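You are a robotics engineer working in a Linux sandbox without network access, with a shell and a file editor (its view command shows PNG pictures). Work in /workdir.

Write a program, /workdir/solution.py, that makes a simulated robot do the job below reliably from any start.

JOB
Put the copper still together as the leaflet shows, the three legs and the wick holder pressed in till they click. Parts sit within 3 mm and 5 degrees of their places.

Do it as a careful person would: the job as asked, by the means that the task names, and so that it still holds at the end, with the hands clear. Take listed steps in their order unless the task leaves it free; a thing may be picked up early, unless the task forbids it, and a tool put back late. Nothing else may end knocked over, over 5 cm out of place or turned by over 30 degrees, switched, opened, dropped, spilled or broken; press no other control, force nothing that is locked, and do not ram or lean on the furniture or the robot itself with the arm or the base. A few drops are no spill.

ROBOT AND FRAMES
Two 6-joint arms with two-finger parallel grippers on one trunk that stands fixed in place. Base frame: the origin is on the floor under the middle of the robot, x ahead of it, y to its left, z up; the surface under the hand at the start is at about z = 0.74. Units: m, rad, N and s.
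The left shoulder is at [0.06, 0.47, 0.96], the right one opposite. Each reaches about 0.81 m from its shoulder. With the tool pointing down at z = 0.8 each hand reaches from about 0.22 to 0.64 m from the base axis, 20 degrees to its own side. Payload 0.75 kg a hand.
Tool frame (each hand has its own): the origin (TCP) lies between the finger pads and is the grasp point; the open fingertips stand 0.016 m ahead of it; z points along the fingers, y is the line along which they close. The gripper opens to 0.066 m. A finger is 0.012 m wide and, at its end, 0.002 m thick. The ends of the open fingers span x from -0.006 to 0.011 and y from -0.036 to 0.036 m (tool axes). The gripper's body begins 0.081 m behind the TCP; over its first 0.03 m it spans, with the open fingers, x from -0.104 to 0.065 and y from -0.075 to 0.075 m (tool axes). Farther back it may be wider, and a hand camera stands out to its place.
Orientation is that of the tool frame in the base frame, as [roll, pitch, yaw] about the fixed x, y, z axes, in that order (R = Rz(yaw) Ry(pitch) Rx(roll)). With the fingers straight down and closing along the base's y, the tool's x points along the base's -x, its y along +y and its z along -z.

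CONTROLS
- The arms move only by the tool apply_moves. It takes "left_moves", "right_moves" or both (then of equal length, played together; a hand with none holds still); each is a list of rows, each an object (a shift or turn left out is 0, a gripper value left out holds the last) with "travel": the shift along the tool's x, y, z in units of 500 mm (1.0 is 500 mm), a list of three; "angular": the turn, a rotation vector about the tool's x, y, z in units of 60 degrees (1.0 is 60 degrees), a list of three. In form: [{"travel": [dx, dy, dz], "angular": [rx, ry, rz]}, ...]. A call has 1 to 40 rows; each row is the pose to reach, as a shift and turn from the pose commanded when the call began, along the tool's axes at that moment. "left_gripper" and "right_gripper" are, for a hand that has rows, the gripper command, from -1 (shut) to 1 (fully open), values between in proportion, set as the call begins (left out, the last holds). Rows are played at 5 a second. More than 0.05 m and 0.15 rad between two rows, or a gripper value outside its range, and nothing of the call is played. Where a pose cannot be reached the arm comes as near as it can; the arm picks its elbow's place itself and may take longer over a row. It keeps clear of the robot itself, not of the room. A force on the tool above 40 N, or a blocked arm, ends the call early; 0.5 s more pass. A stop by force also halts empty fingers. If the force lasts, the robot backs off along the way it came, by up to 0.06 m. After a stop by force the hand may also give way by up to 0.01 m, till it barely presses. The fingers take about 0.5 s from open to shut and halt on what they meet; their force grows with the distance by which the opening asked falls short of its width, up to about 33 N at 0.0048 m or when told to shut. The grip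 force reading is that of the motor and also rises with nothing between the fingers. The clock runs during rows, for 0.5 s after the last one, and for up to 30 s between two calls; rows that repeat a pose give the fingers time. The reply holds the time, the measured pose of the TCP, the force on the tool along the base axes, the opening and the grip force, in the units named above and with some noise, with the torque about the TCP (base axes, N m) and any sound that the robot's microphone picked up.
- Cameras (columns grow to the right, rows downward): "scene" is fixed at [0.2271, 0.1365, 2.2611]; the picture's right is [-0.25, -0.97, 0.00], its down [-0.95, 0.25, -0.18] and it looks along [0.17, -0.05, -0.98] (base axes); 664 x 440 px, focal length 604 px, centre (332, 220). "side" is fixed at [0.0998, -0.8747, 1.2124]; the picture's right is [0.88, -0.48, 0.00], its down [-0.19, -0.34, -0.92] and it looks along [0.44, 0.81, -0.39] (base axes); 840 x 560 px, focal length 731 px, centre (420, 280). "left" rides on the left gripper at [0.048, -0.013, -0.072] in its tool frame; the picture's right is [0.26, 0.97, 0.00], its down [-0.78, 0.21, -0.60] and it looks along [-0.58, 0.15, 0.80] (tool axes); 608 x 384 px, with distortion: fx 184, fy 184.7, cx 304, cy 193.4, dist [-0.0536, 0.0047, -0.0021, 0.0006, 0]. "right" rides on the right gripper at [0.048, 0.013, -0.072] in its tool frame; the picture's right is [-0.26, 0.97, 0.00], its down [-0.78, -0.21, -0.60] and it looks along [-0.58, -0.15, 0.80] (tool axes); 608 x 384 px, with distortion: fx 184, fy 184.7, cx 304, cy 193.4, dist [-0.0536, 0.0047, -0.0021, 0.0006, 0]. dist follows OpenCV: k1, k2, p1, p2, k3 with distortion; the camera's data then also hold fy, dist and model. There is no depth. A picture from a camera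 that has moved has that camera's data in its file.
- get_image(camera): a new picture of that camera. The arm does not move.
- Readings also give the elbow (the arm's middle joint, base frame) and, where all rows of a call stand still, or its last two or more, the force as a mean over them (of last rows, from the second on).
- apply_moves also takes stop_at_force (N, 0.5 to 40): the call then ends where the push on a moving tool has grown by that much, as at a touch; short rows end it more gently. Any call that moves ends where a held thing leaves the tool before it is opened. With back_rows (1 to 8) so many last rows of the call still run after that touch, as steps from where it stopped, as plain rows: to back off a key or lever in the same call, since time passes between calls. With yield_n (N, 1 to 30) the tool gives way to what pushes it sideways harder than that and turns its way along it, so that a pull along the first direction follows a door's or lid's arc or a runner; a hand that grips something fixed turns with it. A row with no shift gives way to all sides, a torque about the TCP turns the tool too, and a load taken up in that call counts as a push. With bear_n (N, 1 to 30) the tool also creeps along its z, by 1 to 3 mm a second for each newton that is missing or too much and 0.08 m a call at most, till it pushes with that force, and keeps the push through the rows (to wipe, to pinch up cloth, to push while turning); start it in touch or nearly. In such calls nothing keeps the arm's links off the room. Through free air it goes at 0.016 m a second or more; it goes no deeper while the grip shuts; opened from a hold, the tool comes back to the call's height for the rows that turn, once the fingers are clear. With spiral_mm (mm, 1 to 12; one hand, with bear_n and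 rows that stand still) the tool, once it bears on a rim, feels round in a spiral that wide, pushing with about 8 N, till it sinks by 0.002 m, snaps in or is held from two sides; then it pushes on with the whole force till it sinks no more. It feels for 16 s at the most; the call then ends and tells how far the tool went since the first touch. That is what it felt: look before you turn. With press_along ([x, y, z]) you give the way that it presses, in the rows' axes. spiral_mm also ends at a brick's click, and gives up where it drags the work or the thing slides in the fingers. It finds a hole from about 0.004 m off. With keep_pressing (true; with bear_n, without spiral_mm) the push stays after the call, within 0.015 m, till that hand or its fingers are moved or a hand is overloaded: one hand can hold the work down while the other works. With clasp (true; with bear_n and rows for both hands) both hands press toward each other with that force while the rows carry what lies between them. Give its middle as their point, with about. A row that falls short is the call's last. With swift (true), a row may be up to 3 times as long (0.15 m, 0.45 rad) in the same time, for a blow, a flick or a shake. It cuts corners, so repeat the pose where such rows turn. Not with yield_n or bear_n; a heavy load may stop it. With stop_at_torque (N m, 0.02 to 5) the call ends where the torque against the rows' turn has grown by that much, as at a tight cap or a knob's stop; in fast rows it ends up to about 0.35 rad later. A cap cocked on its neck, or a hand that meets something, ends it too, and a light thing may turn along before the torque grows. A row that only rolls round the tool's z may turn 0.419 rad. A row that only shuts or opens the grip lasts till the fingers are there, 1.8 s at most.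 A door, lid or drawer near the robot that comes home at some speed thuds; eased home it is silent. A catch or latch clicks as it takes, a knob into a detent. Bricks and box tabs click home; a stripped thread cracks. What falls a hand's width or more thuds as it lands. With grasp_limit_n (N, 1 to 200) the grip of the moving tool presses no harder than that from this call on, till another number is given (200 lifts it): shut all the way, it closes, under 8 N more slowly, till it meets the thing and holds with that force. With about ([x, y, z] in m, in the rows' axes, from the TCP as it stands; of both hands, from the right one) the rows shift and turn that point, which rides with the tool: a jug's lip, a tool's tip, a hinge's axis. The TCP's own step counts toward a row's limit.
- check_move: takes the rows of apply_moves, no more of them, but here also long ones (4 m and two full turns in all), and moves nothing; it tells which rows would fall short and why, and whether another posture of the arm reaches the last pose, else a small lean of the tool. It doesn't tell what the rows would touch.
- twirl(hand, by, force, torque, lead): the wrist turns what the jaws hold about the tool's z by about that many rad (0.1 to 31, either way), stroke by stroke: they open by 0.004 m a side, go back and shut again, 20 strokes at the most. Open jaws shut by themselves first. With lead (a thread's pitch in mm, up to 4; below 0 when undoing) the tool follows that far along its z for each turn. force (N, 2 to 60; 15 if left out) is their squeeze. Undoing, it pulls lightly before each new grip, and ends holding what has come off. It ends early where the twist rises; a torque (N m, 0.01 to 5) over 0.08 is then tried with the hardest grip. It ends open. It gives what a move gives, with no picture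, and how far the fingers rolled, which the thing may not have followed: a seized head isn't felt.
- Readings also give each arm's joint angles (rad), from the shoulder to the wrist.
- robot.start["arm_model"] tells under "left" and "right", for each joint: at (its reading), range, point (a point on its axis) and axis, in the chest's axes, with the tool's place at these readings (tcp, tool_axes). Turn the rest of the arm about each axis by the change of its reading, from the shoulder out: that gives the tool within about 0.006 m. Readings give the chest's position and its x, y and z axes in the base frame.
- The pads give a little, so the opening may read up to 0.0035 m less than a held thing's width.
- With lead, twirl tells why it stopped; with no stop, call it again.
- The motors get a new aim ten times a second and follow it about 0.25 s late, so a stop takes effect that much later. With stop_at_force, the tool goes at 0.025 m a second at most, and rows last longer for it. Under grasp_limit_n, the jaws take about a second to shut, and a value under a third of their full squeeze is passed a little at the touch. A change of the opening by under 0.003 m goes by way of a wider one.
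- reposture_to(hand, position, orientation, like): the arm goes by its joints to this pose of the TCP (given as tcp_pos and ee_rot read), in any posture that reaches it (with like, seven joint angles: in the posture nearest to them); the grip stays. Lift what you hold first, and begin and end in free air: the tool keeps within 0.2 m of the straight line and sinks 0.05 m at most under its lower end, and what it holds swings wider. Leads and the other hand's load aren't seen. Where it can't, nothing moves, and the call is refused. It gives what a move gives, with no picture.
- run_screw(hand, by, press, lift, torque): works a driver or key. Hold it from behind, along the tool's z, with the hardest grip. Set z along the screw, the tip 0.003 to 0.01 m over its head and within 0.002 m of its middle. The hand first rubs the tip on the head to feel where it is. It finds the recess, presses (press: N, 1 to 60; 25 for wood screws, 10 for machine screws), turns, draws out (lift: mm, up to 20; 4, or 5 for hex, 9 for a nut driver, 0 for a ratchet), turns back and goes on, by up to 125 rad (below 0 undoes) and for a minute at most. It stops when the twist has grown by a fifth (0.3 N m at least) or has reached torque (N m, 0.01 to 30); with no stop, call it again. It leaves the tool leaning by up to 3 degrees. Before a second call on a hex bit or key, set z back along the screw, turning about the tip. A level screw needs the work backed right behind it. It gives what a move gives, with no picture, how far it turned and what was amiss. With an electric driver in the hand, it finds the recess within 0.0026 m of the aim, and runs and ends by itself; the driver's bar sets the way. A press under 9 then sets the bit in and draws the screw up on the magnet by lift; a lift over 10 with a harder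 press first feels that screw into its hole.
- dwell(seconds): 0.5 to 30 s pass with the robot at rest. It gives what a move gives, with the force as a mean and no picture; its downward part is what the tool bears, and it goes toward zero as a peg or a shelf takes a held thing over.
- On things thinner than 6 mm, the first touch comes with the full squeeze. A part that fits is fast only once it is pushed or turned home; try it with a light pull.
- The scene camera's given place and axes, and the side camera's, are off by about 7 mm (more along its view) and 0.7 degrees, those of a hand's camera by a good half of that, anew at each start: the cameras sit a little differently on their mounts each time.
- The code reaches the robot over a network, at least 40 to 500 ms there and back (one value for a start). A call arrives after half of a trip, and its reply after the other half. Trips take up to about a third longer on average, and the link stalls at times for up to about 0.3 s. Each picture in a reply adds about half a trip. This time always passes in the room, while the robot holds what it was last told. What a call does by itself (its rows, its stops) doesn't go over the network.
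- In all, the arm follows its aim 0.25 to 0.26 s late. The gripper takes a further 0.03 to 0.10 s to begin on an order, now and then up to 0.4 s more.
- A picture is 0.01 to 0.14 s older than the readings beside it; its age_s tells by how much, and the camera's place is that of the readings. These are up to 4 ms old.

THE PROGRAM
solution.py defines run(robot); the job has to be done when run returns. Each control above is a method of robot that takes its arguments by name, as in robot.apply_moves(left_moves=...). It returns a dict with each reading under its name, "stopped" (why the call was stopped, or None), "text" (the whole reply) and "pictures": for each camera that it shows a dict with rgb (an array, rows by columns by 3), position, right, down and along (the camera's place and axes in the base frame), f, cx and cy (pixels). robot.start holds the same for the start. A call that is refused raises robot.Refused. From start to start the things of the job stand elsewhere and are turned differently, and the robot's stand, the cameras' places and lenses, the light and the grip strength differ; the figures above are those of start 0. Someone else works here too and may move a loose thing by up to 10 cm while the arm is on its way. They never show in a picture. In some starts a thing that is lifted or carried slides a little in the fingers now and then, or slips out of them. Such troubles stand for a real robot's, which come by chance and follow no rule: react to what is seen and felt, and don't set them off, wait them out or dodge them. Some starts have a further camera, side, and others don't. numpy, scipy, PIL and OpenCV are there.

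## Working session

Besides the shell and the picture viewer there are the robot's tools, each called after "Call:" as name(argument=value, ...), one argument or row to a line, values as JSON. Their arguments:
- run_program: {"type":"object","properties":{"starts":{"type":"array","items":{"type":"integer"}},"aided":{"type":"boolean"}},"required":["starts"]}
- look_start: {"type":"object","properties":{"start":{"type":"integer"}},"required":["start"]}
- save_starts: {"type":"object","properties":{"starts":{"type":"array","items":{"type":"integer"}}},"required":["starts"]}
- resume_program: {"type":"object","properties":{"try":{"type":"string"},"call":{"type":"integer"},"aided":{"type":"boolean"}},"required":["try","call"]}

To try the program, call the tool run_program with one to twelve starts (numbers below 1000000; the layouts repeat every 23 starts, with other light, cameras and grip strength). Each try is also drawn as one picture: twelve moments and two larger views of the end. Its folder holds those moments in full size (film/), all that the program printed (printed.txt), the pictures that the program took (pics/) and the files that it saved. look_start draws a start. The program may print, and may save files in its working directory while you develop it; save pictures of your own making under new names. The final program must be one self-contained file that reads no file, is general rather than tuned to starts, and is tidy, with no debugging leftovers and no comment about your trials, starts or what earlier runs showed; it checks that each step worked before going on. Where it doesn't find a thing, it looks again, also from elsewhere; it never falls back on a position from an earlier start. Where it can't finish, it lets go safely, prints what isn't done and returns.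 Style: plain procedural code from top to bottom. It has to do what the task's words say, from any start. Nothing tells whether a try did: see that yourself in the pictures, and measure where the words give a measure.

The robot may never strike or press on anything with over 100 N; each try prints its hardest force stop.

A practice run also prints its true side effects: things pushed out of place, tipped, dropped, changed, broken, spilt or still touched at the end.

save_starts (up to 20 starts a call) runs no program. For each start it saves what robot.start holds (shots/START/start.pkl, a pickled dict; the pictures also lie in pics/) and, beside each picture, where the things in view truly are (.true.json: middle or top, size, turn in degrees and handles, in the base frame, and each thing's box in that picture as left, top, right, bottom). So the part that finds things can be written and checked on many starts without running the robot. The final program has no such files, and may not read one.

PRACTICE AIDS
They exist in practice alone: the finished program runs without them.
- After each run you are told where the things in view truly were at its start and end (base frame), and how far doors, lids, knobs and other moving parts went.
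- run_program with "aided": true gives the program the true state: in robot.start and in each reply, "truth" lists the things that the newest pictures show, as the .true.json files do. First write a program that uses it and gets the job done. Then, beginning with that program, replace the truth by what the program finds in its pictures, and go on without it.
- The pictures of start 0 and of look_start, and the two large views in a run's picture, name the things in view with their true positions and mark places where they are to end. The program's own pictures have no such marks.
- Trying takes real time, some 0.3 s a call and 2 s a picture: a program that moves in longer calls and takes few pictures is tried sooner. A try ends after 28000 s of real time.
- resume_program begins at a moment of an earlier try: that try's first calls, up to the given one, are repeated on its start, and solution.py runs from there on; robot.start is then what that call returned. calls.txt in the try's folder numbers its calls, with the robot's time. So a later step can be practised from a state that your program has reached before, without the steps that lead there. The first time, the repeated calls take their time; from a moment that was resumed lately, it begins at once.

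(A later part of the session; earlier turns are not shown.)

```bash
cd /workdir; cat src/a_geom.py src/b_shapes.py src/c_model.py
```

```text
import cv2
import numpy as np
from scipy.linalg import block_diag
from scipy.ndimage import gaussian_filter
from scipy.sparse import csr_matrix
from scipy.sparse.csgraph import dijkstra
from scipy.spatial import ConvexHull, KDTree

MM, DEG = 0.001, np.pi / 180
TABLE = 0.74
EYE = np.eye(4)
X, Y, Z = np.eye(3)


# ---------------------------------------------------------------- poses

def unit(v):
    return v / (np.linalg.norm(v, axis=-1, keepdims=True) + 1e-12)


def cross(a, b):
    return np.stack([a[..., 1] * b[..., 2] - a[..., 2] * b[..., 1], a[..., 2] * b[..., 0] - a[..., 0] * b[..., 2],
                     a[..., 0] * b[..., 1] - a[..., 1] * b[..., 0]], -1)


def rot(w):
    return cv2.Rodrigues(np.asarray(w, float))[0]


def rotvec(R):
    w = np.array([R[2, 1] - R[1, 2], R[0, 2] - R[2, 0], R[1, 0] - R[0, 1]]) / 2
    return w if R.trace() > 2.9999 else cv2.Rodrigues(np.ascontiguousarray(R))[0][:, 0]


def frame(p=(0, 0, 0), R=None):
    T = np.eye(4)
    T[:3, 3] = p
    if R is not None:
        T[:3, :3] = R
    return T


def inv(T):
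    return frame(-T[:3, :3].T @ T[:3, 3], T[:3, :3].T)


def apply(T, P):
    if T.ndim == 2 or np.ndim(P) == 1:
        return np.asarray(P) @ T[..., :3, :3].swapaxes(-1, -2) + T[..., :3, 3]
    return P @ T[..., :3, :3].swapaxes(-1, -2) + T[..., None, :3, 3]


def turn_about(point, w):
    R = rot(w)
    return frame(point - R @ point, R)


def screw(twist):
    """The rigid motion of a twist (shift of the origin, turn)."""
    v, w = twist[:3], twist[3:]
    a = max(np.linalg.norm(w), 1e-4)
    wv = cross(w, v)
    return frame(v + (1 - np.cos(a)) / a ** 2 * wv + (a - np.sin(a)) / a ** 3 * cross(w, wv), rot(w))


def twist_of(T):
    return np.r_[T[:3, 3], rotvec(T[:3, :3])]


def adjoint(T):
    """Takes twists from a frame's own axes and origin to those of its parent."""
    A = np.zeros((6, 6))
    A[:3, :3] = A[3:, 3:] = T[:3, :3]
    A[:3, 3:] = cross(T[:3, 3], T[:3, :3].T).T
    return A


def about(axis, a):
    """Frames turned by the angles a about the x, y or z axis (0, 1 or 2)."""
    T = np.zeros(np.shape(a) + (4, 4)) + EYE
    i, j = (axis + 1) % 3, (axis + 2) % 3
    T[..., i, i] = T[..., j, j] = np.cos(a)
    T[..., j, i], T[..., i, j] = np.sin(a), -np.sin(a)
    return T


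def blend(A, B, u):
    """The pose a fraction u of the straight way from A to B."""
    return frame(A[:3, 3] + u * (B - A)[:3, 3], rot(u * rotvec(B[:3, :3] @ A[:3, :3].T)) @ A[:3, :3])


def angle(a, b):
    return np.arctan2(np.linalg.norm(cross(a, b), axis=-1), np.sum(a * b, axis=-1))


def swing(a, b):
    """The shortest turn that takes direction a to direction b."""
    axis = cross(a, b)
    if np.linalg.norm(axis) < 1e-9:
        axis = cross(a, X if abs(a[0]) < 0.9 else Y)
    return rot(unit(axis) * angle(a, b))


def heading(v):
    return np.arctan2(v[..., 1], v[..., 0])


def level(a):
    return np.stack([np.cos(a), np.sin(a), np.zeros_like(a, float)], -1)


def wrap(a):
    return (a + np.pi) % (2 * np.pi) - np.pi


def at(x=0.0, y=0.0, z=0.0, yaw=0.0):
    """A frame from millimetres and degrees."""
    return frame(np.array([x, y, z]) * MM, rot(Z * np.radians(yaw)))


# ---------------------------------------------------------------- solids

COPPER, BRASS, GREEN, STEEL, WHITE, BROWN, WALNUT, PINE, PAPER, DARK, NOTHING = range(11)


def lathe(rows, place=EYE, plain=0):
    """A turned solid. Rows are (radius, height[, material from this crease on]) in mm, anticlockwise round its section.
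    Within the radius plain, its creases and rims don't show."""
    P = np.array([row[:2] for row in rows], float) * MM
    stuff = []
    for row in rows:
        stuff.append(row[2] if len(row) > 2 else stuff[-1])
    stuff = np.array(stuff)
    step = np.roll(P, -1, 0) - P
    normal = unit(np.c_[step[:, 1], -step[:, 0]])
    crease = (np.sum(normal * np.roll(normal, 1, 0), 1) < 0.8) | np.array([len(row) > 2 for row in rows])
    middle = np.array([0, 0, (P[:, 1].min() + P[:, 1].max()) / 2])
    return dict(kind='lathe', P=P, step=step, normal=normal, stuff=stuff, place=place, drawn=True, hides=True,
                rim=P[:, 0] > plain * MM, crease=crease & (P[:, 0] > plain * MM), face=np.flatnonzero(2 * P[:, 0] + step[:, 0] > 0),
                middle=apply(place, middle), radius=np.hypot(P[:, 0], P[:, 1] - middle[2]).max())


def tube(a, b, radius, stuff):
    a, b = np.array(a, float), np.array(b, float)
    length = np.linalg.norm(b - a)
    return lathe([(0, 0, stuff), (radius, 0), (radius, length), (0, length)], frame(a * MM, swing(Z, unit(b - a))), np.inf)


def hull(points, stuff, drawn=True, hides=True):
    """A convex solid from its corners in mm."""
    P = np.array(points, float) * MM
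    H = ConvexHull(P)
    lines = []
    for i, corners in enumerate(H.simplices):
        for k, j in enumerate(H.neighbors[i]):
            if j > i and H.equations[i, :3] @ H.equations[j, :3] < 0.99999:
                lines.append([*P[np.delete(corners, k)], H.equations[i, :3], H.equations[j, :3]])
    middle = (P.min(0) + P.max(0)) / 2
    return dict(kind='hull', P=P, planes=np.unique(H.equations.round(7), axis=0), lines=np.array(lines), stuff=stuff,
                corners=P[H.simplices], place=EYE, drawn=drawn, hides=hides, middle=middle, radius=np.linalg.norm(P - middle, axis=1).max())


def block(xs, ys, zs, stuff, **more):
    return hull([(x, y, z) for x in xs for y in ys for z in zs], stuff, **more)


def mark(points, normal=Z):
    """A line drawn on a flat face, such as the mouth of a hole."""
    P = np.array(points, float) * MM
    lines = np.array([[a, b, normal, normal] for a, b in zip(P, P[1:])])
    return dict(kind='mark', P=P, lines=lines, place=EYE, drawn=True, hides=False, middle=P.mean(0),
                radius=np.linalg.norm(P - P.mean(0), axis=1).max())


def mouth(x, y, z, radius):
    solid = lathe([(radius, z, DARK), (radius + 0.01, z), (radius, z + 0.01)], at(x, y), np.inf)
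    solid.update(hides=False, crease=np.array([True, False, False]), face=np.array([], int))
    return solid


def pierce(solid, origin, rays):
    """Distance along each ray to the solid, and the material there (solid's own frame)."""
    if solid['kind'] == 'hull':
        planes = solid['planes']
        rate = rays @ planes[:, :3].T + 1e-12
        t = -(planes[:, :3] @ origin + planes[:, 3]) / rate
        near = np.where(rate < 0, t, -np.inf).max(1)
        far = np.where(rate > 0, t, np.inf).min(1)
        return np.where((near < far) & (near > 0), near, np.inf), np.full(len(rays), solid['stuff'])
    k = solid['face']
    P, step, (nr, nz) = solid['P'][k], solid['step'][k], solid['normal'][k].T
    c = nr * P[:, 0] + nz * (P[:, 1] - origin[2])
    flat, dot, dz = rays[:, :1] ** 2 + rays[:, 1:2] ** 2, rays[:, :2] @ origin[:2, None], rays[:, 2:]
    home = origin[:2] @ origin[:2]
    A = nr ** 2 * flat - (nz * dz) ** 2 + 1e-14
    B = nr ** 2 * dot + nz * c * dz
    root = B ** 2 - A * (nr ** 2 * home - c ** 2)
    t = (-B - np.sign(nr) * np.sqrt(np.maximum(root, 0))) / A
    r = np.sqrt(np.maximum(home + t * (2 * dot + t * flat), 0)) - P[:, 0]
    z = origin[2] + t * dz - P[:, 1]
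    along = (r * step[:, 0] + z * step[:, 1]) / np.sum(step ** 2, 1)
    t = np.where((root > -1e-12) & (t > 0) & (np.abs(along - 0.5) <= 0.5) & (np.abs(r * nr + z * nz) < 1e-5), t, np.inf)
    return t.min(1), solid['stuff'][k][t.argmin(1)]


def distance(solid, P):
    """How far points lie outside a solid (solid's own frame); below zero inside it."""
    if solid['kind'] == 'hull':
        return np.max(P @ solid['planes'][:, :3].T + solid['planes'][:, 3], 1)
    k = solid['face']
    off = np.c_[np.hypot(P[:, 0], P[:, 1]), P[:, 2]][:, None] - solid['P'][k]
    step = solid['step'][k]
    along = np.clip(np.sum(off * step, 2) / np.sum(step ** 2, 1), 0, 1)
    gap = np.sqrt(np.min(np.sum((off - along[..., None] * step) ** 2, 2), 1))
    u = off[..., 1] / (step[:, 1] + 1e-12)
    within = np.sum((u >= 0) & (u < 1) & (off[..., 0] < u * step[:, 0]), 1) % 2 == 1
    return np.where(within, -gap, gap)


def skin(solids, spacing):
    """Points spread over the surface of some solids."""
    points = []
    for solid in solids:
        if solid['kind'] == 'hull':
            points.append(solid['P'])
            for a, b, c in solid['corners']:
                u = np.linspace(0, 1, 2 + int(max(np.linalg.norm(b - a), np.linalg.norm(c - a)) / spacing))[:, None]
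                v = np.linspace(0, 1, 2 + int(np.linalg.norm(c - b) / spacing))[:, None, None]
                points.append((a + u * (b - a + v * (c - b))).reshape(-1, 3))
        elif solid['hides']:
            k, u = spread(np.round(np.linalg.norm(solid['step'], axis=1) / spacing).astype(int))
            rings = np.vstack([solid['P'], solid['P'][k] + u[:, None] * solid['step'][k]])
            k, u = spread(np.ceil(2 * np.pi * rings[:, 0] / spacing + 0.1).astype(int))
            points.append(apply(solid['place'], level(2 * np.pi * u) * rings[k, :1] + Z * rings[k, 1:]))
    points = np.vstack(points)
    return points[np.unique(np.round(points / spacing * 1.1) @ [1, 1e3, 1e6], return_index=True)[1]]


def cast(bodies, origin, rays):
    """For each ray: distance, material and index of the first body that it meets. A body is (solids, pose)."""
    depth, stuff, which = np.full(len(rays), np.inf), np.full(len(rays), NOTHING), np.full(len(rays), -1)
    for i, (solids, T) in enumerate(bodies):
        o, d = (origin - T[:3, 3]) @ T[:3, :3], rays @ T[:3, :3]
        for solid in solids:
            if not solid['hides']:
                continue
            to = solid['middle'] - o
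            gap = to @ to - solid['radius'] ** 2
            near = np.flatnonzero(d @ to > np.sqrt(gap)) if gap > 0 else np.arange(len(d))
            if len(near):
                S = solid['place']
                t, s = pierce(solid, (o - S[:3, 3]) @ S[:3, :3], d[near] @ S[:3, :3])
                first = t < depth[near]
                depth[near[first]], stuff[near[first]], which[near[first]] = t[first], s[first], i
    return depth, stuff, which


def spread(counts):
    """For runs of the given lengths: the run of each sample and its fraction along that run."""
    run = np.repeat(np.arange(len(counts)), counts)
    return run, (np.arange(len(run)) - (np.cumsum(counts) - counts)[run] + 0.5) / counts[run]


def outline(solid, eye, spacing):
    """Points on the creases and outlines that face an eye (solid's own frame), their tangents and which are outlines."""
    if solid['kind'] != 'lathe':
        a, b, n1, n2 = solid['lines'].transpose(1, 0, 2)
        f1, f2 = np.sum(n1 * (eye - a), 1) > 0, np.sum(n2 * (eye - a), 1) > 0
        sharp = (np.sum(n1 * n2, 1) < 0.8) | (solid['kind'] == 'mark')
        keep = (f1 != f2) | (f1 & sharp)
        a, b, rim = a[keep], b[keep], (f1 != f2)[keep]
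        run, u = spread(np.round(np.linalg.norm(b - a, axis=1) / spacing).astype(int))
        return a[run] + u[:, None] * (b - a)[run], unit(b - a)[run], rim[run]
    P, step, (nr, nz) = solid['P'], solid['step'], solid['normal'].T
    out, toward = np.hypot(eye[0], eye[1]) + 1e-9, heading(eye)
    lean = nz * (eye[2] - P[:, 1]) - nr * P[:, 0]
    k, u = spread(np.where(P[:, 0] > 0, np.maximum(8, np.round(2 * np.pi * P[:, 0] / spacing)), 0).astype(int))
    phi = 2 * np.pi * u
    f1, f2 = (nr[j] * out * np.cos(phi) + lean[j] > 0 for j in (k, k - 1))
    convex = (np.roll(nr, 1) * nz - np.roll(nz, 1) * nr)[k] > 0
    rim = (f1 != f2) & convex & solid['rim'][k]
    keep = rim | (solid['crease'][k] & ((f1 & f2) | (len(solid['face']) == 0)))
    k, phi, rim = k[keep], phi[keep] + toward, rim[keep]
    c, s = np.cos(phi), np.sin(phi)
    points, tangents = [np.c_[P[k, 0] * c, P[k, 0] * s, P[k, 1]]], [np.c_[-s, c, 0 * c]]
    sides = np.array([j for j in solid['face'] if nr[j] > 0.05 and abs(lean[j]) < nr[j] * out], int)
    j, u = spread(np.round(np.linalg.norm(step[sides], axis=1) / spacing + 0.1).astype(int))
    j = sides[j]
    for sign in (1, -1):
        phi = toward + sign * np.arccos(-lean[j] / (nr[j] * out))
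        c, s, (r, z) = np.cos(phi), np.sin(phi), (P[j] + u[:, None] * step[j]).T
        points.append(np.c_[r * c, r * s, z])
        tangents.append(unit(np.c_[step[j, 0] * c, step[j, 0] * s, step[j, 1]]))
    return np.vstack(points), np.vstack(tangents), np.r_[rim, np.ones(2 * len(j), bool)]


# ---------------------------------------------------------------- the kit, in mm

def square(x, y, half, zs, stuff):
    return block((x - half, x + half), (y - half, y + half), zs, stuff)


def finger(side):
    """One finger in the tool's frame with the grip shut; its inner face slopes away from the tip."""
    def face(x, z, off=0.0):
        return x, side * (0.2 + 0.093 * (16 - z) + off), z

    tip = [face(8.8, 16), face(-1.4, 16)]
    back = [face(8.8, 16, 1), (18.5, side * 20.1, -30)]
    root = [(x, side * y, z) for x, z in ((20, -40), (25, -44), (27.5, -50), (26.5, -57), (20, -85), (-22, -85), (-24, -55))
            for y in (6, 26)]
    return [hull(tip + back + [face(-1.4, 16, 1), face(19.5, -38), face(-24.3, -50), (19.5, side * 23, -38),
                               (-24.3, side * 26, -50), face(-24, -60), face(20, -60)], DARK, drawn=False),
            hull(root, DARK, drawn=False),
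            mark([face(19.5, -38), *tip, face(-24.3, -50)], -side * Y),
            mark([face(10.7, -42), face(2.6, -2.1), face(-15.2, -53)], -side * Y), mark(back, X)]


POT_AXIS, COOLER_AXIS, BASE_TOP = np.array([-65.0, -4.0]), np.array([80.0, -4.0]), 22.2
LEG_HOLES = 44 * level(np.radians([90, 210, 330]))[:, :2]
LEGS = ('first leg', 'second leg', 'third leg')
LEG = [lathe([(0, 0, STEEL), (4.5, 0), (5.5, 1), (5.5, 12.2, GREEN), (8, 12.2), (8, 78), (3.9, 78, STEEL), (3.9, 85.5),
              (2.5, 87), (0, 87)])]
SOLIDS = {
    'base': [block((-135, 135), (-66, 66), (0, BASE_TOP), WALNUT), mouth(*POT_AXIS, BASE_TOP, 24.5),
             mouth(*COOLER_AXIS, BASE_TOP, 18.6), *[mouth(*POT_AXIS + hole, BASE_TOP, 5.9) for hole in LEG_HOLES],
             square(80, 48, 7.9, (BASE_TOP, 141.3), BRASS), square(80, 48, 4.9, (141.3, 174), BRASS),
             mark([(x, y, BASE_TOP) for x, y in ((-18, -59.2), (52, -59.2), (52, -44.7), (-18, -44.7), (-18, -59.2))])],
    'left tray': [block((-125, 125), (-160, 160), (0, 8), PINE), block((-108, 108), (108, 141.6), (8, 21.8), PINE),
                  mouth(38.2, 125, 21.8, 6.4), mouth(86, 125, 21.8, 3.4),
                  *[block((-111, -1), (y - 2.8, y + 2.8), (8, 16.5), PINE) for y in (-115, -65)]],
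    'right tray': [block((-125, 125), (-160, 160), (0, 8), PINE), square(-71.8, 130, 13.8, (8, 49), PINE),
                   square(73.2, 130, 13.8, (8, 21.6), PINE), square(88.1, 50, 21.9, (8, 19.7), PINE),
                   square(80.1, -60, 17.9, (8, 23.9), PINE)],
    'leaflet': [hull([(x, y + k, z) for x in (-214, 214) for y, z in ((0, 3), (153, 260)) for k in (0, 3)], PAPER),
                block((-212, 212), (4, 193), (0, 3), PAPER),
                hull([(x, y, z) for x in (-130, 130) for y, z in ((8, 0), (135, 210), (170, 0))], PAPER, drawn=False)],
    'burner': [lathe([(0, 0, STEEL), (23, 0), (24, 1), (24, 26), (22, 28.4, STEEL), (11, 32.2), (11, 38), (6.3, 38),
                      (6.3, 26), (0, 26)])],
    'wick holder': [lathe([(0, 0, BRASS), (5, 0), (6, 1), (6, 8.2), (11.8, 8.2), (11.8, 17), (4, 17), (4, 20),
                           (3.4, 20, WHITE), (3.4, 27), (2.4, 28), (0, 28)])],
    **{leg: LEG for leg in LEGS},
    'ring': [lathe([(33, 0, GREEN), (54, 0), (54, 5), (33, 5)]), *[mouth(*hole, 5, 4.5) for hole in LEG_HOLES]],
    'pot': [lathe([(0, 0, COPPER), (30.9, 0), (30.9, 4.3), (39.1, 11), (41.5, 20), (41.7, 29), (40.5, 37), (37, 45),
                   (29.3, 53.5), (28.4, 54, BRASS), (28.4, 70), (26, 70), (26, 55, COPPER), (38, 29), (30, 5), (0, 5)])],
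    'grid': [lathe([(0, 0, STEEL), (25, 0), (25, 1.7), (3.3, 1.7), (3.3, 14.8), (7, 14.8), (7, 25), (6, 26), (0, 26)])],
    'column': [lathe([(23, 0, BRASS), (24.8, 0), (25.6, 0.8), (25.6, 9.5, COPPER), (28.4, 9.5), (28.4, 46), (26.5, 46),
                      (26.5, 11.5, BRASS), (23, 9.5)])],
    'onion head': [lathe([(0, 0, BRASS), (24.6, 0), (25.4, 0.8), (25.4, 10.4, COPPER), (29, 10.5), (30.5, 14), (30.9, 20),
                          (28.9, 26), (23.6, 32), (12.9, 37.5), (9.5, 42.1, BRASS), (9.5, 53), (7.2, 53),
                          (5.1, 51.5), (5.1, 40), (0, 40)])],
    'bottle': [lathe([(0, 0, BROWN), (17, 0), (18, 1), (18, 36), (17.2, 41.5), (8.8, 48.8), (8.8, 60), (6, 60), (6, 45),
                      (0, 45)])],
    'funnel': [lathe([(0, 0, WHITE), (4.3, 0), (4.3, 13.8), (8.4, 14), (19, 27.2), (19, 36), (16.7, 36), (16.7, 28.2),
                      (0, 15)])],
    'bracket': [lathe([(29.8, 0, GREEN), (36, 0), (36, 7.6), (29.8, 7.6)]), square(0, 52, 10.9, (0, 30), GREEN),
                block((-7, 7), (33, 43), (0, 7.6), GREEN, drawn=False),
                mark([(5.2 * a, 52 + 5.2 * b, 30) for a, b in ((1, 1), (1, -1), (-1, -1), (-1, 1), (1, 1))])],
    'cooling pot': [lathe([(0, 0, COPPER), (3.5, 0), (3.5, 9.8), (25.5, 9.8), (28.7, 11.8), (28.7, 44.3, BRASS), (33, 44.3),
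                           (33, 47.5), (28.7, 47.5, COPPER), (28.7, 78), (27.5, 78), (27.5, 11.8), (0, 11.8)])],
    'coil': [lathe([(21, 0.4, COPPER), (22, 0.4), (24, 1.4), (25, 3.4), (25, 49.5), (24, 51.5), (22, 52.5), (20, 51.5),
                    (19, 49.5), (19, 3)], plain=23),
             lathe([(0, 68, COPPER), (4, 68, BRASS), (9.5, 72.1), (9.5, 88), (7.2, 88), (5.2, 86.5), (5.2, 74), (0, 74)])],
    'pipe': [lathe([(0, 27.7, BRASS), (4.5, 27.7), (4.5, 37.4), (8.1, 37.4), (8.1, 39.6), (7.3, 39.6, COPPER), (7.3, 69.8),
                    (4.1, 69.8), (4.1, 58), (0, 58)], at(-72.5)),
             lathe([(0, 0, BRASS), (4.5, 0), (4.5, 9.7), (8.1, 9.7), (8.1, 12), (6.2, 12, COPPER), (6.2, 19), (5.7, 21),
                    (5.7, 29.7), (0, 29.7)], at(72.5)),
             tube((-68.5, 0, 48.2), (-27, 0, 50.8), 5.7, COPPER), tube((-27, 0, 50.8), (68, 0, 34.7), 5.7, COPPER),
             tube((68, 0, 34.7), (72.5, 0, 29.7), 5.7, COPPER)],
    'thermometer': [lathe([(0, 0, STEEL), (2.5, 0), (2.5, 13.9), (15, 13.9), (15, 23, WHITE), (0, 23)])],
}
FURNITURE, FLOORS = ('leaflet', 'left tray', 'right tray'), ('left tray', 'right tray', 'base')
PARTS = [name for name in SOLIDS if name != 'base' and name not in FURNITURE]
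ROUND = [name for name in PARTS if name not in ('ring', 'bracket', 'pipe')]
SKIN = {name: skin(solids, 0.003 if name in PARTS else 0.004) for name, solids in SOLIDS.items()}
MIDDLE = {name: Z * (P[:, 2].min() + P[:, 2].max()) / 2 for name, P in SKIN.items()}
MIDDLE['base'] = Z * BASE_TOP * MM
SIZE = {name: np.linalg.norm(P - MIDDLE[name], axis=1).max() for name, P in SKIN.items()}

HOLDERS = {'ring': [('left tray', at(-56, -90, 16.5, yaw)) for yaw in range(0, 120, 15)], 'pipe': [('right tray', at(0.7, 130, 11.7))],
           **{leg: [('left tray', at(x, 125, 9.6))] for leg, x in zip(LEGS, (-5, -47, -89))}}
SWATCHES = {COPPER: '78310d a24f1a 7f2b06 5c1b05 ac470d aa5e2a 6e3415 ab6c41 4c0d02 cf996e 2e0601',
            BRASS: '6c3e0f 5f2904 925c0d 804306 9e7220 7f5729 491602 bd9847 bc9f6f f2ebc1 2d1304 2a0801',
            GREEN: '568564 71936f 37371f 827b5e 373017 6c5c37 433415 546143 9eaf9c 2b3e29 292f1c',
            STEEL: 'f8f8f3 cdc5b7 bba882 ae956a c9b99d 988d7a b28f5a 7d6e57 97703d 8b8e89 636052 605139',
            WHITE: 'fdfefb f2ece0 d0c5ad b4a283 87816d 937c5d a8a99c 4f4939 70583c 575548',
            BROWN: '351209 421d11 6a2f1d 2a120b 56351e 4f2a11 3a2114 6a3a29 3d1909 37271a 644436',
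            WALNUT: 'b3793a 955c26 ce9352 6c3d17 ac8052 7d532b b58f6a c2a78e e9e1d8 48210a',
            PINE: 'e0c797 ad9a6b fcf6ca a58957 c6b998 fdfdea 745d34 b68c4e 735227 75613e 5d3815 ffffff ffffff ffffff',
            PAPER: 'a1957d cbb7a0 c8c2af b39d7e 776b58 8a7557 7c5e3e 4e402c 46301c 5a2e15'}

FINGERS = {side: finger(side) for side in (1, -1)}
GRIPPER = [block((-28, 28), (-72, 72), (-112, -81), DARK, drawn=False), block((-25, 26), (-60, 60), (-81, -68.5), DARK, drawn=False),
           block((-104, -28), (-28, 28), (-140, -81), DARK, drawn=False), block((-36, 36), (-36, 36), (-215, -112), DARK, drawn=False)]
HOUSING = [block((25, 66), (-36, 36), (-112, -62), DARK)]
LIMB = [block((-35, 35), (-35, 35), (0, 300), DARK, drawn=False)]
TRUNK = [block((60, 168), (-620, 620), (830, 835), DARK), *[lathe([(0, 990, DARK), (80, 990), (0, 1000)], at(60, y)) for y in (470, -470)]]


# ---------------------------------------------------------------- the arm's geometry

HANDS = ('left', 'right')
SHOULDER = {'left': frame((0.06, 0.47, 0.96)), 'right': frame((0.06, -0.47, 0.96))}
UPPER_ARM, FOREARM, WRIST_TO_TCP = np.array([0.0595, 0, 0.3]), 0.3, 0.1998
LOWEST, HIGHEST = np.array([-2.9, -1.6, 0.42, -2.9, 0.13, -2.9]), np.array([2.9, 1.205, 2.9, 2.9, 2.12, 2.9])


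def links(q):
    """Frames of the upper arm, forearm and tool, seen from the shoulder."""
    upper = about(2, q[..., 0]) @ about(1, q[..., 1])
    fore = upper @ frame(UPPER_ARM) @ about(1, q[..., 2])
    wrist = fore @ frame(Z * FOREARM) @ about(2, q[..., 3]) @ about(1, q[..., 4]) @ about(2, q[..., 5])
    return upper, fore, wrist @ frame(Z * WRIST_TO_TCP)


def joints_for(T):
    """Joint angles for tool poses seen from the shoulder, elbow up; not a number where out of reach."""
    wrist = T[..., :3, 3] - WRIST_TO_TCP * T[..., :3, 2]
    out, up, upper = np.hypot(wrist[..., 0], wrist[..., 1]), wrist[..., 2], np.linalg.norm(UPPER_ARM)
    crook = np.arctan2(UPPER_ARM[0], UPPER_ARM[2])
    cosine = (out ** 2 + up ** 2 - upper ** 2 - FOREARM ** 2) / (2 * upper * FOREARM)
    bend = np.arccos(np.where(np.abs(cosine) < 1, cosine, np.nan))
    lift = np.arctan2(out, up) - np.arctan2(FOREARM * np.sin(bend), upper + FOREARM * np.cos(bend))
    M = about(1, -lift - bend) @ about(2, -heading(wrist)) @ T
    return np.stack([heading(wrist), lift - crook, bend + crook, np.arctan2(M[..., 1, 2], M[..., 0, 2]),
                     np.arccos(np.clip(M[..., 2, 2], -1, 1)), np.arctan2(M[..., 2, 1], -M[..., 2, 0])], -1)


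def joint_twists(q):
    """The twist that each joint gives the tool, as columns, in the shoulder's frame."""
    upper, fore, tool = links(q)
    wrist = apply(fore, Z * FOREARM)
    axes = np.array([Z, upper[:3, 1], upper[:3, 1], fore[:3, 2], (fore @ about(2, q[3]))[:3, 1], tool[:3, 2]])
    return np.c_[cross(np.array([0 * Z, 0 * Z, fore[:3, 3], wrist, wrist, wrist]), axes), axes].T


# ---------------------------------------------------------------- what is believed
# Every thing, camera and arm has a pose in its parent's frame and six entries in one shared covariance.
# An arm is a chain: root, joints (with their offsets), flange, and the hand itself, whose pose is a passing error.

POSE, PARENT, SLOT = {}, {}, {}
COV = np.zeros((6 * 38, 6 * 38))
JOINTS, OPENING = {}, {}


def enter(name, T, shifts, turns, parent=None):
    """Takes a thing into the model afresh, this uncertain (mm, degrees) along and about its own axes."""
    k = SLOT.setdefault(name, slice(6 * len(SLOT), 6 * len(SLOT) + 6))
    POSE[name], PARENT[name] = T, parent
    COV[k, :] = COV[:, k] = 0
    doubt(name, shifts, turns)


def doubt(name, shifts, turns, pivot=None):
    """Makes a pose less certain, along and about the axes of some pivot in its frame or else of its middle."""
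    spreads = adjoint(frame(MIDDLE.get(name, 0)) if pivot is None else pivot) * np.r_[np.ones(3) * shifts * MM, np.ones(3) * turns * DEG]
    spreads[5] *= name not in ROUND
    COV[SLOT[name], SLOT[name]] += spreads @ spreads.T


def forget(name):
    POSE.pop(name, None)
    PARENT.pop(name, None)


def loosen(hand, way):
    """A hand's passing error fades, and a new one comes, as its joints go that far (rad)."""
    keep, k = np.exp(-way / 0.5), SLOT[hand]
    POSE[hand] = screw(keep * twist_of(POSE[hand]))
    COV[k, :] *= keep
    COV[:, k] *= keep
    doubt(hand, 0.4 * np.sqrt(1.02 - keep ** 2), 0.09 * np.sqrt(1.05 - keep ** 2))


def world(name, joints=None):
    if name is None:
        return EYE
    T = POSE[name]
    if T.ndim == 1:
        T = links((joints or JOINTS)[name.split()[0]] + T)[2]
    return world(PARENT[name], joints) @ T


def centre(name):
    return apply(world(name), MIDDLE[name])


def basis(name, joints=None):
    """How the errors of the model move a thing: a twist in the world for each of them."""
    if name is None:
        return np.zeros((6, len(COV)))
    B = basis(PARENT[name], joints)
    if POSE[name].ndim == 1:
        B[:, SLOT[name]] = adjoint(world(PARENT[name])) @ joint_twists((joints or JOINTS)[name.split()[0]] + POSE[name])
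    else:
        B[:, SLOT[name]] = adjoint(world(name, joints))
    return B


def correct(x):
    for name, T in POSE.items():
        POSE[name] = T + x[SLOT[name]] if T.ndim == 1 else T @ screw(x[SLOT[name]])


def hand_over(name, parent):
    """Lets a thing ride with another parent from now on."""
    T, F = world(name), np.eye(len(COV))
    F[SLOT[name]] = adjoint(inv(T)) @ (basis(name) - basis(parent))
    COV[:] = F @ COV @ F.T
    POSE[name], PARENT[name] = inv(world(parent)) @ T, parent


def rides_with(name, parent):
    return name is not None and (name == parent or rides_with(PARENT[name], parent))


def held(hand):
    return next((name for name in PARTS if PARENT.get(name) == hand), None)


def tool_at(hand, q):
    return POSE[hand + ' root'] @ links(q + POSE[hand + ' joints'])[2] @ POSE[hand + ' flange'] @ POSE[hand]


def reach(hand, T):
    """The joint readings that truly put the tool at these poses."""
    return joints_for(inv(POSE[hand + ' root']) @ T @ inv(POSE[hand + ' flange'] @ POSE[hand])) - POSE[hand + ' joints']


def allowed(q, beyond=0.0):
    """Whether postures keep within the joints' ranges, or that little beyond, with the wrist ahead of the shoulder."""
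    ahead = UPPER_ARM[0] * np.cos(q[..., 1]) + UPPER_ARM[2] * np.sin(q[..., 1]) + FOREARM * np.sin(q[..., 1] + q[..., 2])
    return np.all((q > LOWEST - beyond) & (q < HIGHEST + beyond), -1) & (ahead > 0.07)


def other(hand):
    return HANDS[hand == 'left']


def things():
    return [name for name in POSE if name in SOLIDS]


def arm_bodies(hand, joints, opening):
    tool, (upper, fore, _) = world(hand, joints), POSE[hand + ' root'] @ np.array(links(joints[hand]))
    return {hand + ' finger': (FINGERS[1], tool @ frame(Y * opening / 2)), hand + ' thumb': (FINGERS[-1], tool @ frame(-Y * opening / 2)),
            hand + ' gripper': (GRIPPER, tool), hand + ' forearm': (LIMB, fore),
            hand + ' upper arm': (LIMB, upper @ frame(R=swing(Z, unit(UPPER_ARM))))}


def scenery(view):
    """All known bodies as they stood when a picture was taken."""
    bodies = {name: (SOLIDS[name], world(name, view['joints'])) for name in things()}
    for hand in HANDS:
        bodies.update(arm_bodies(hand, view['joints'], view['opening'][hand]))
    return bodies
```

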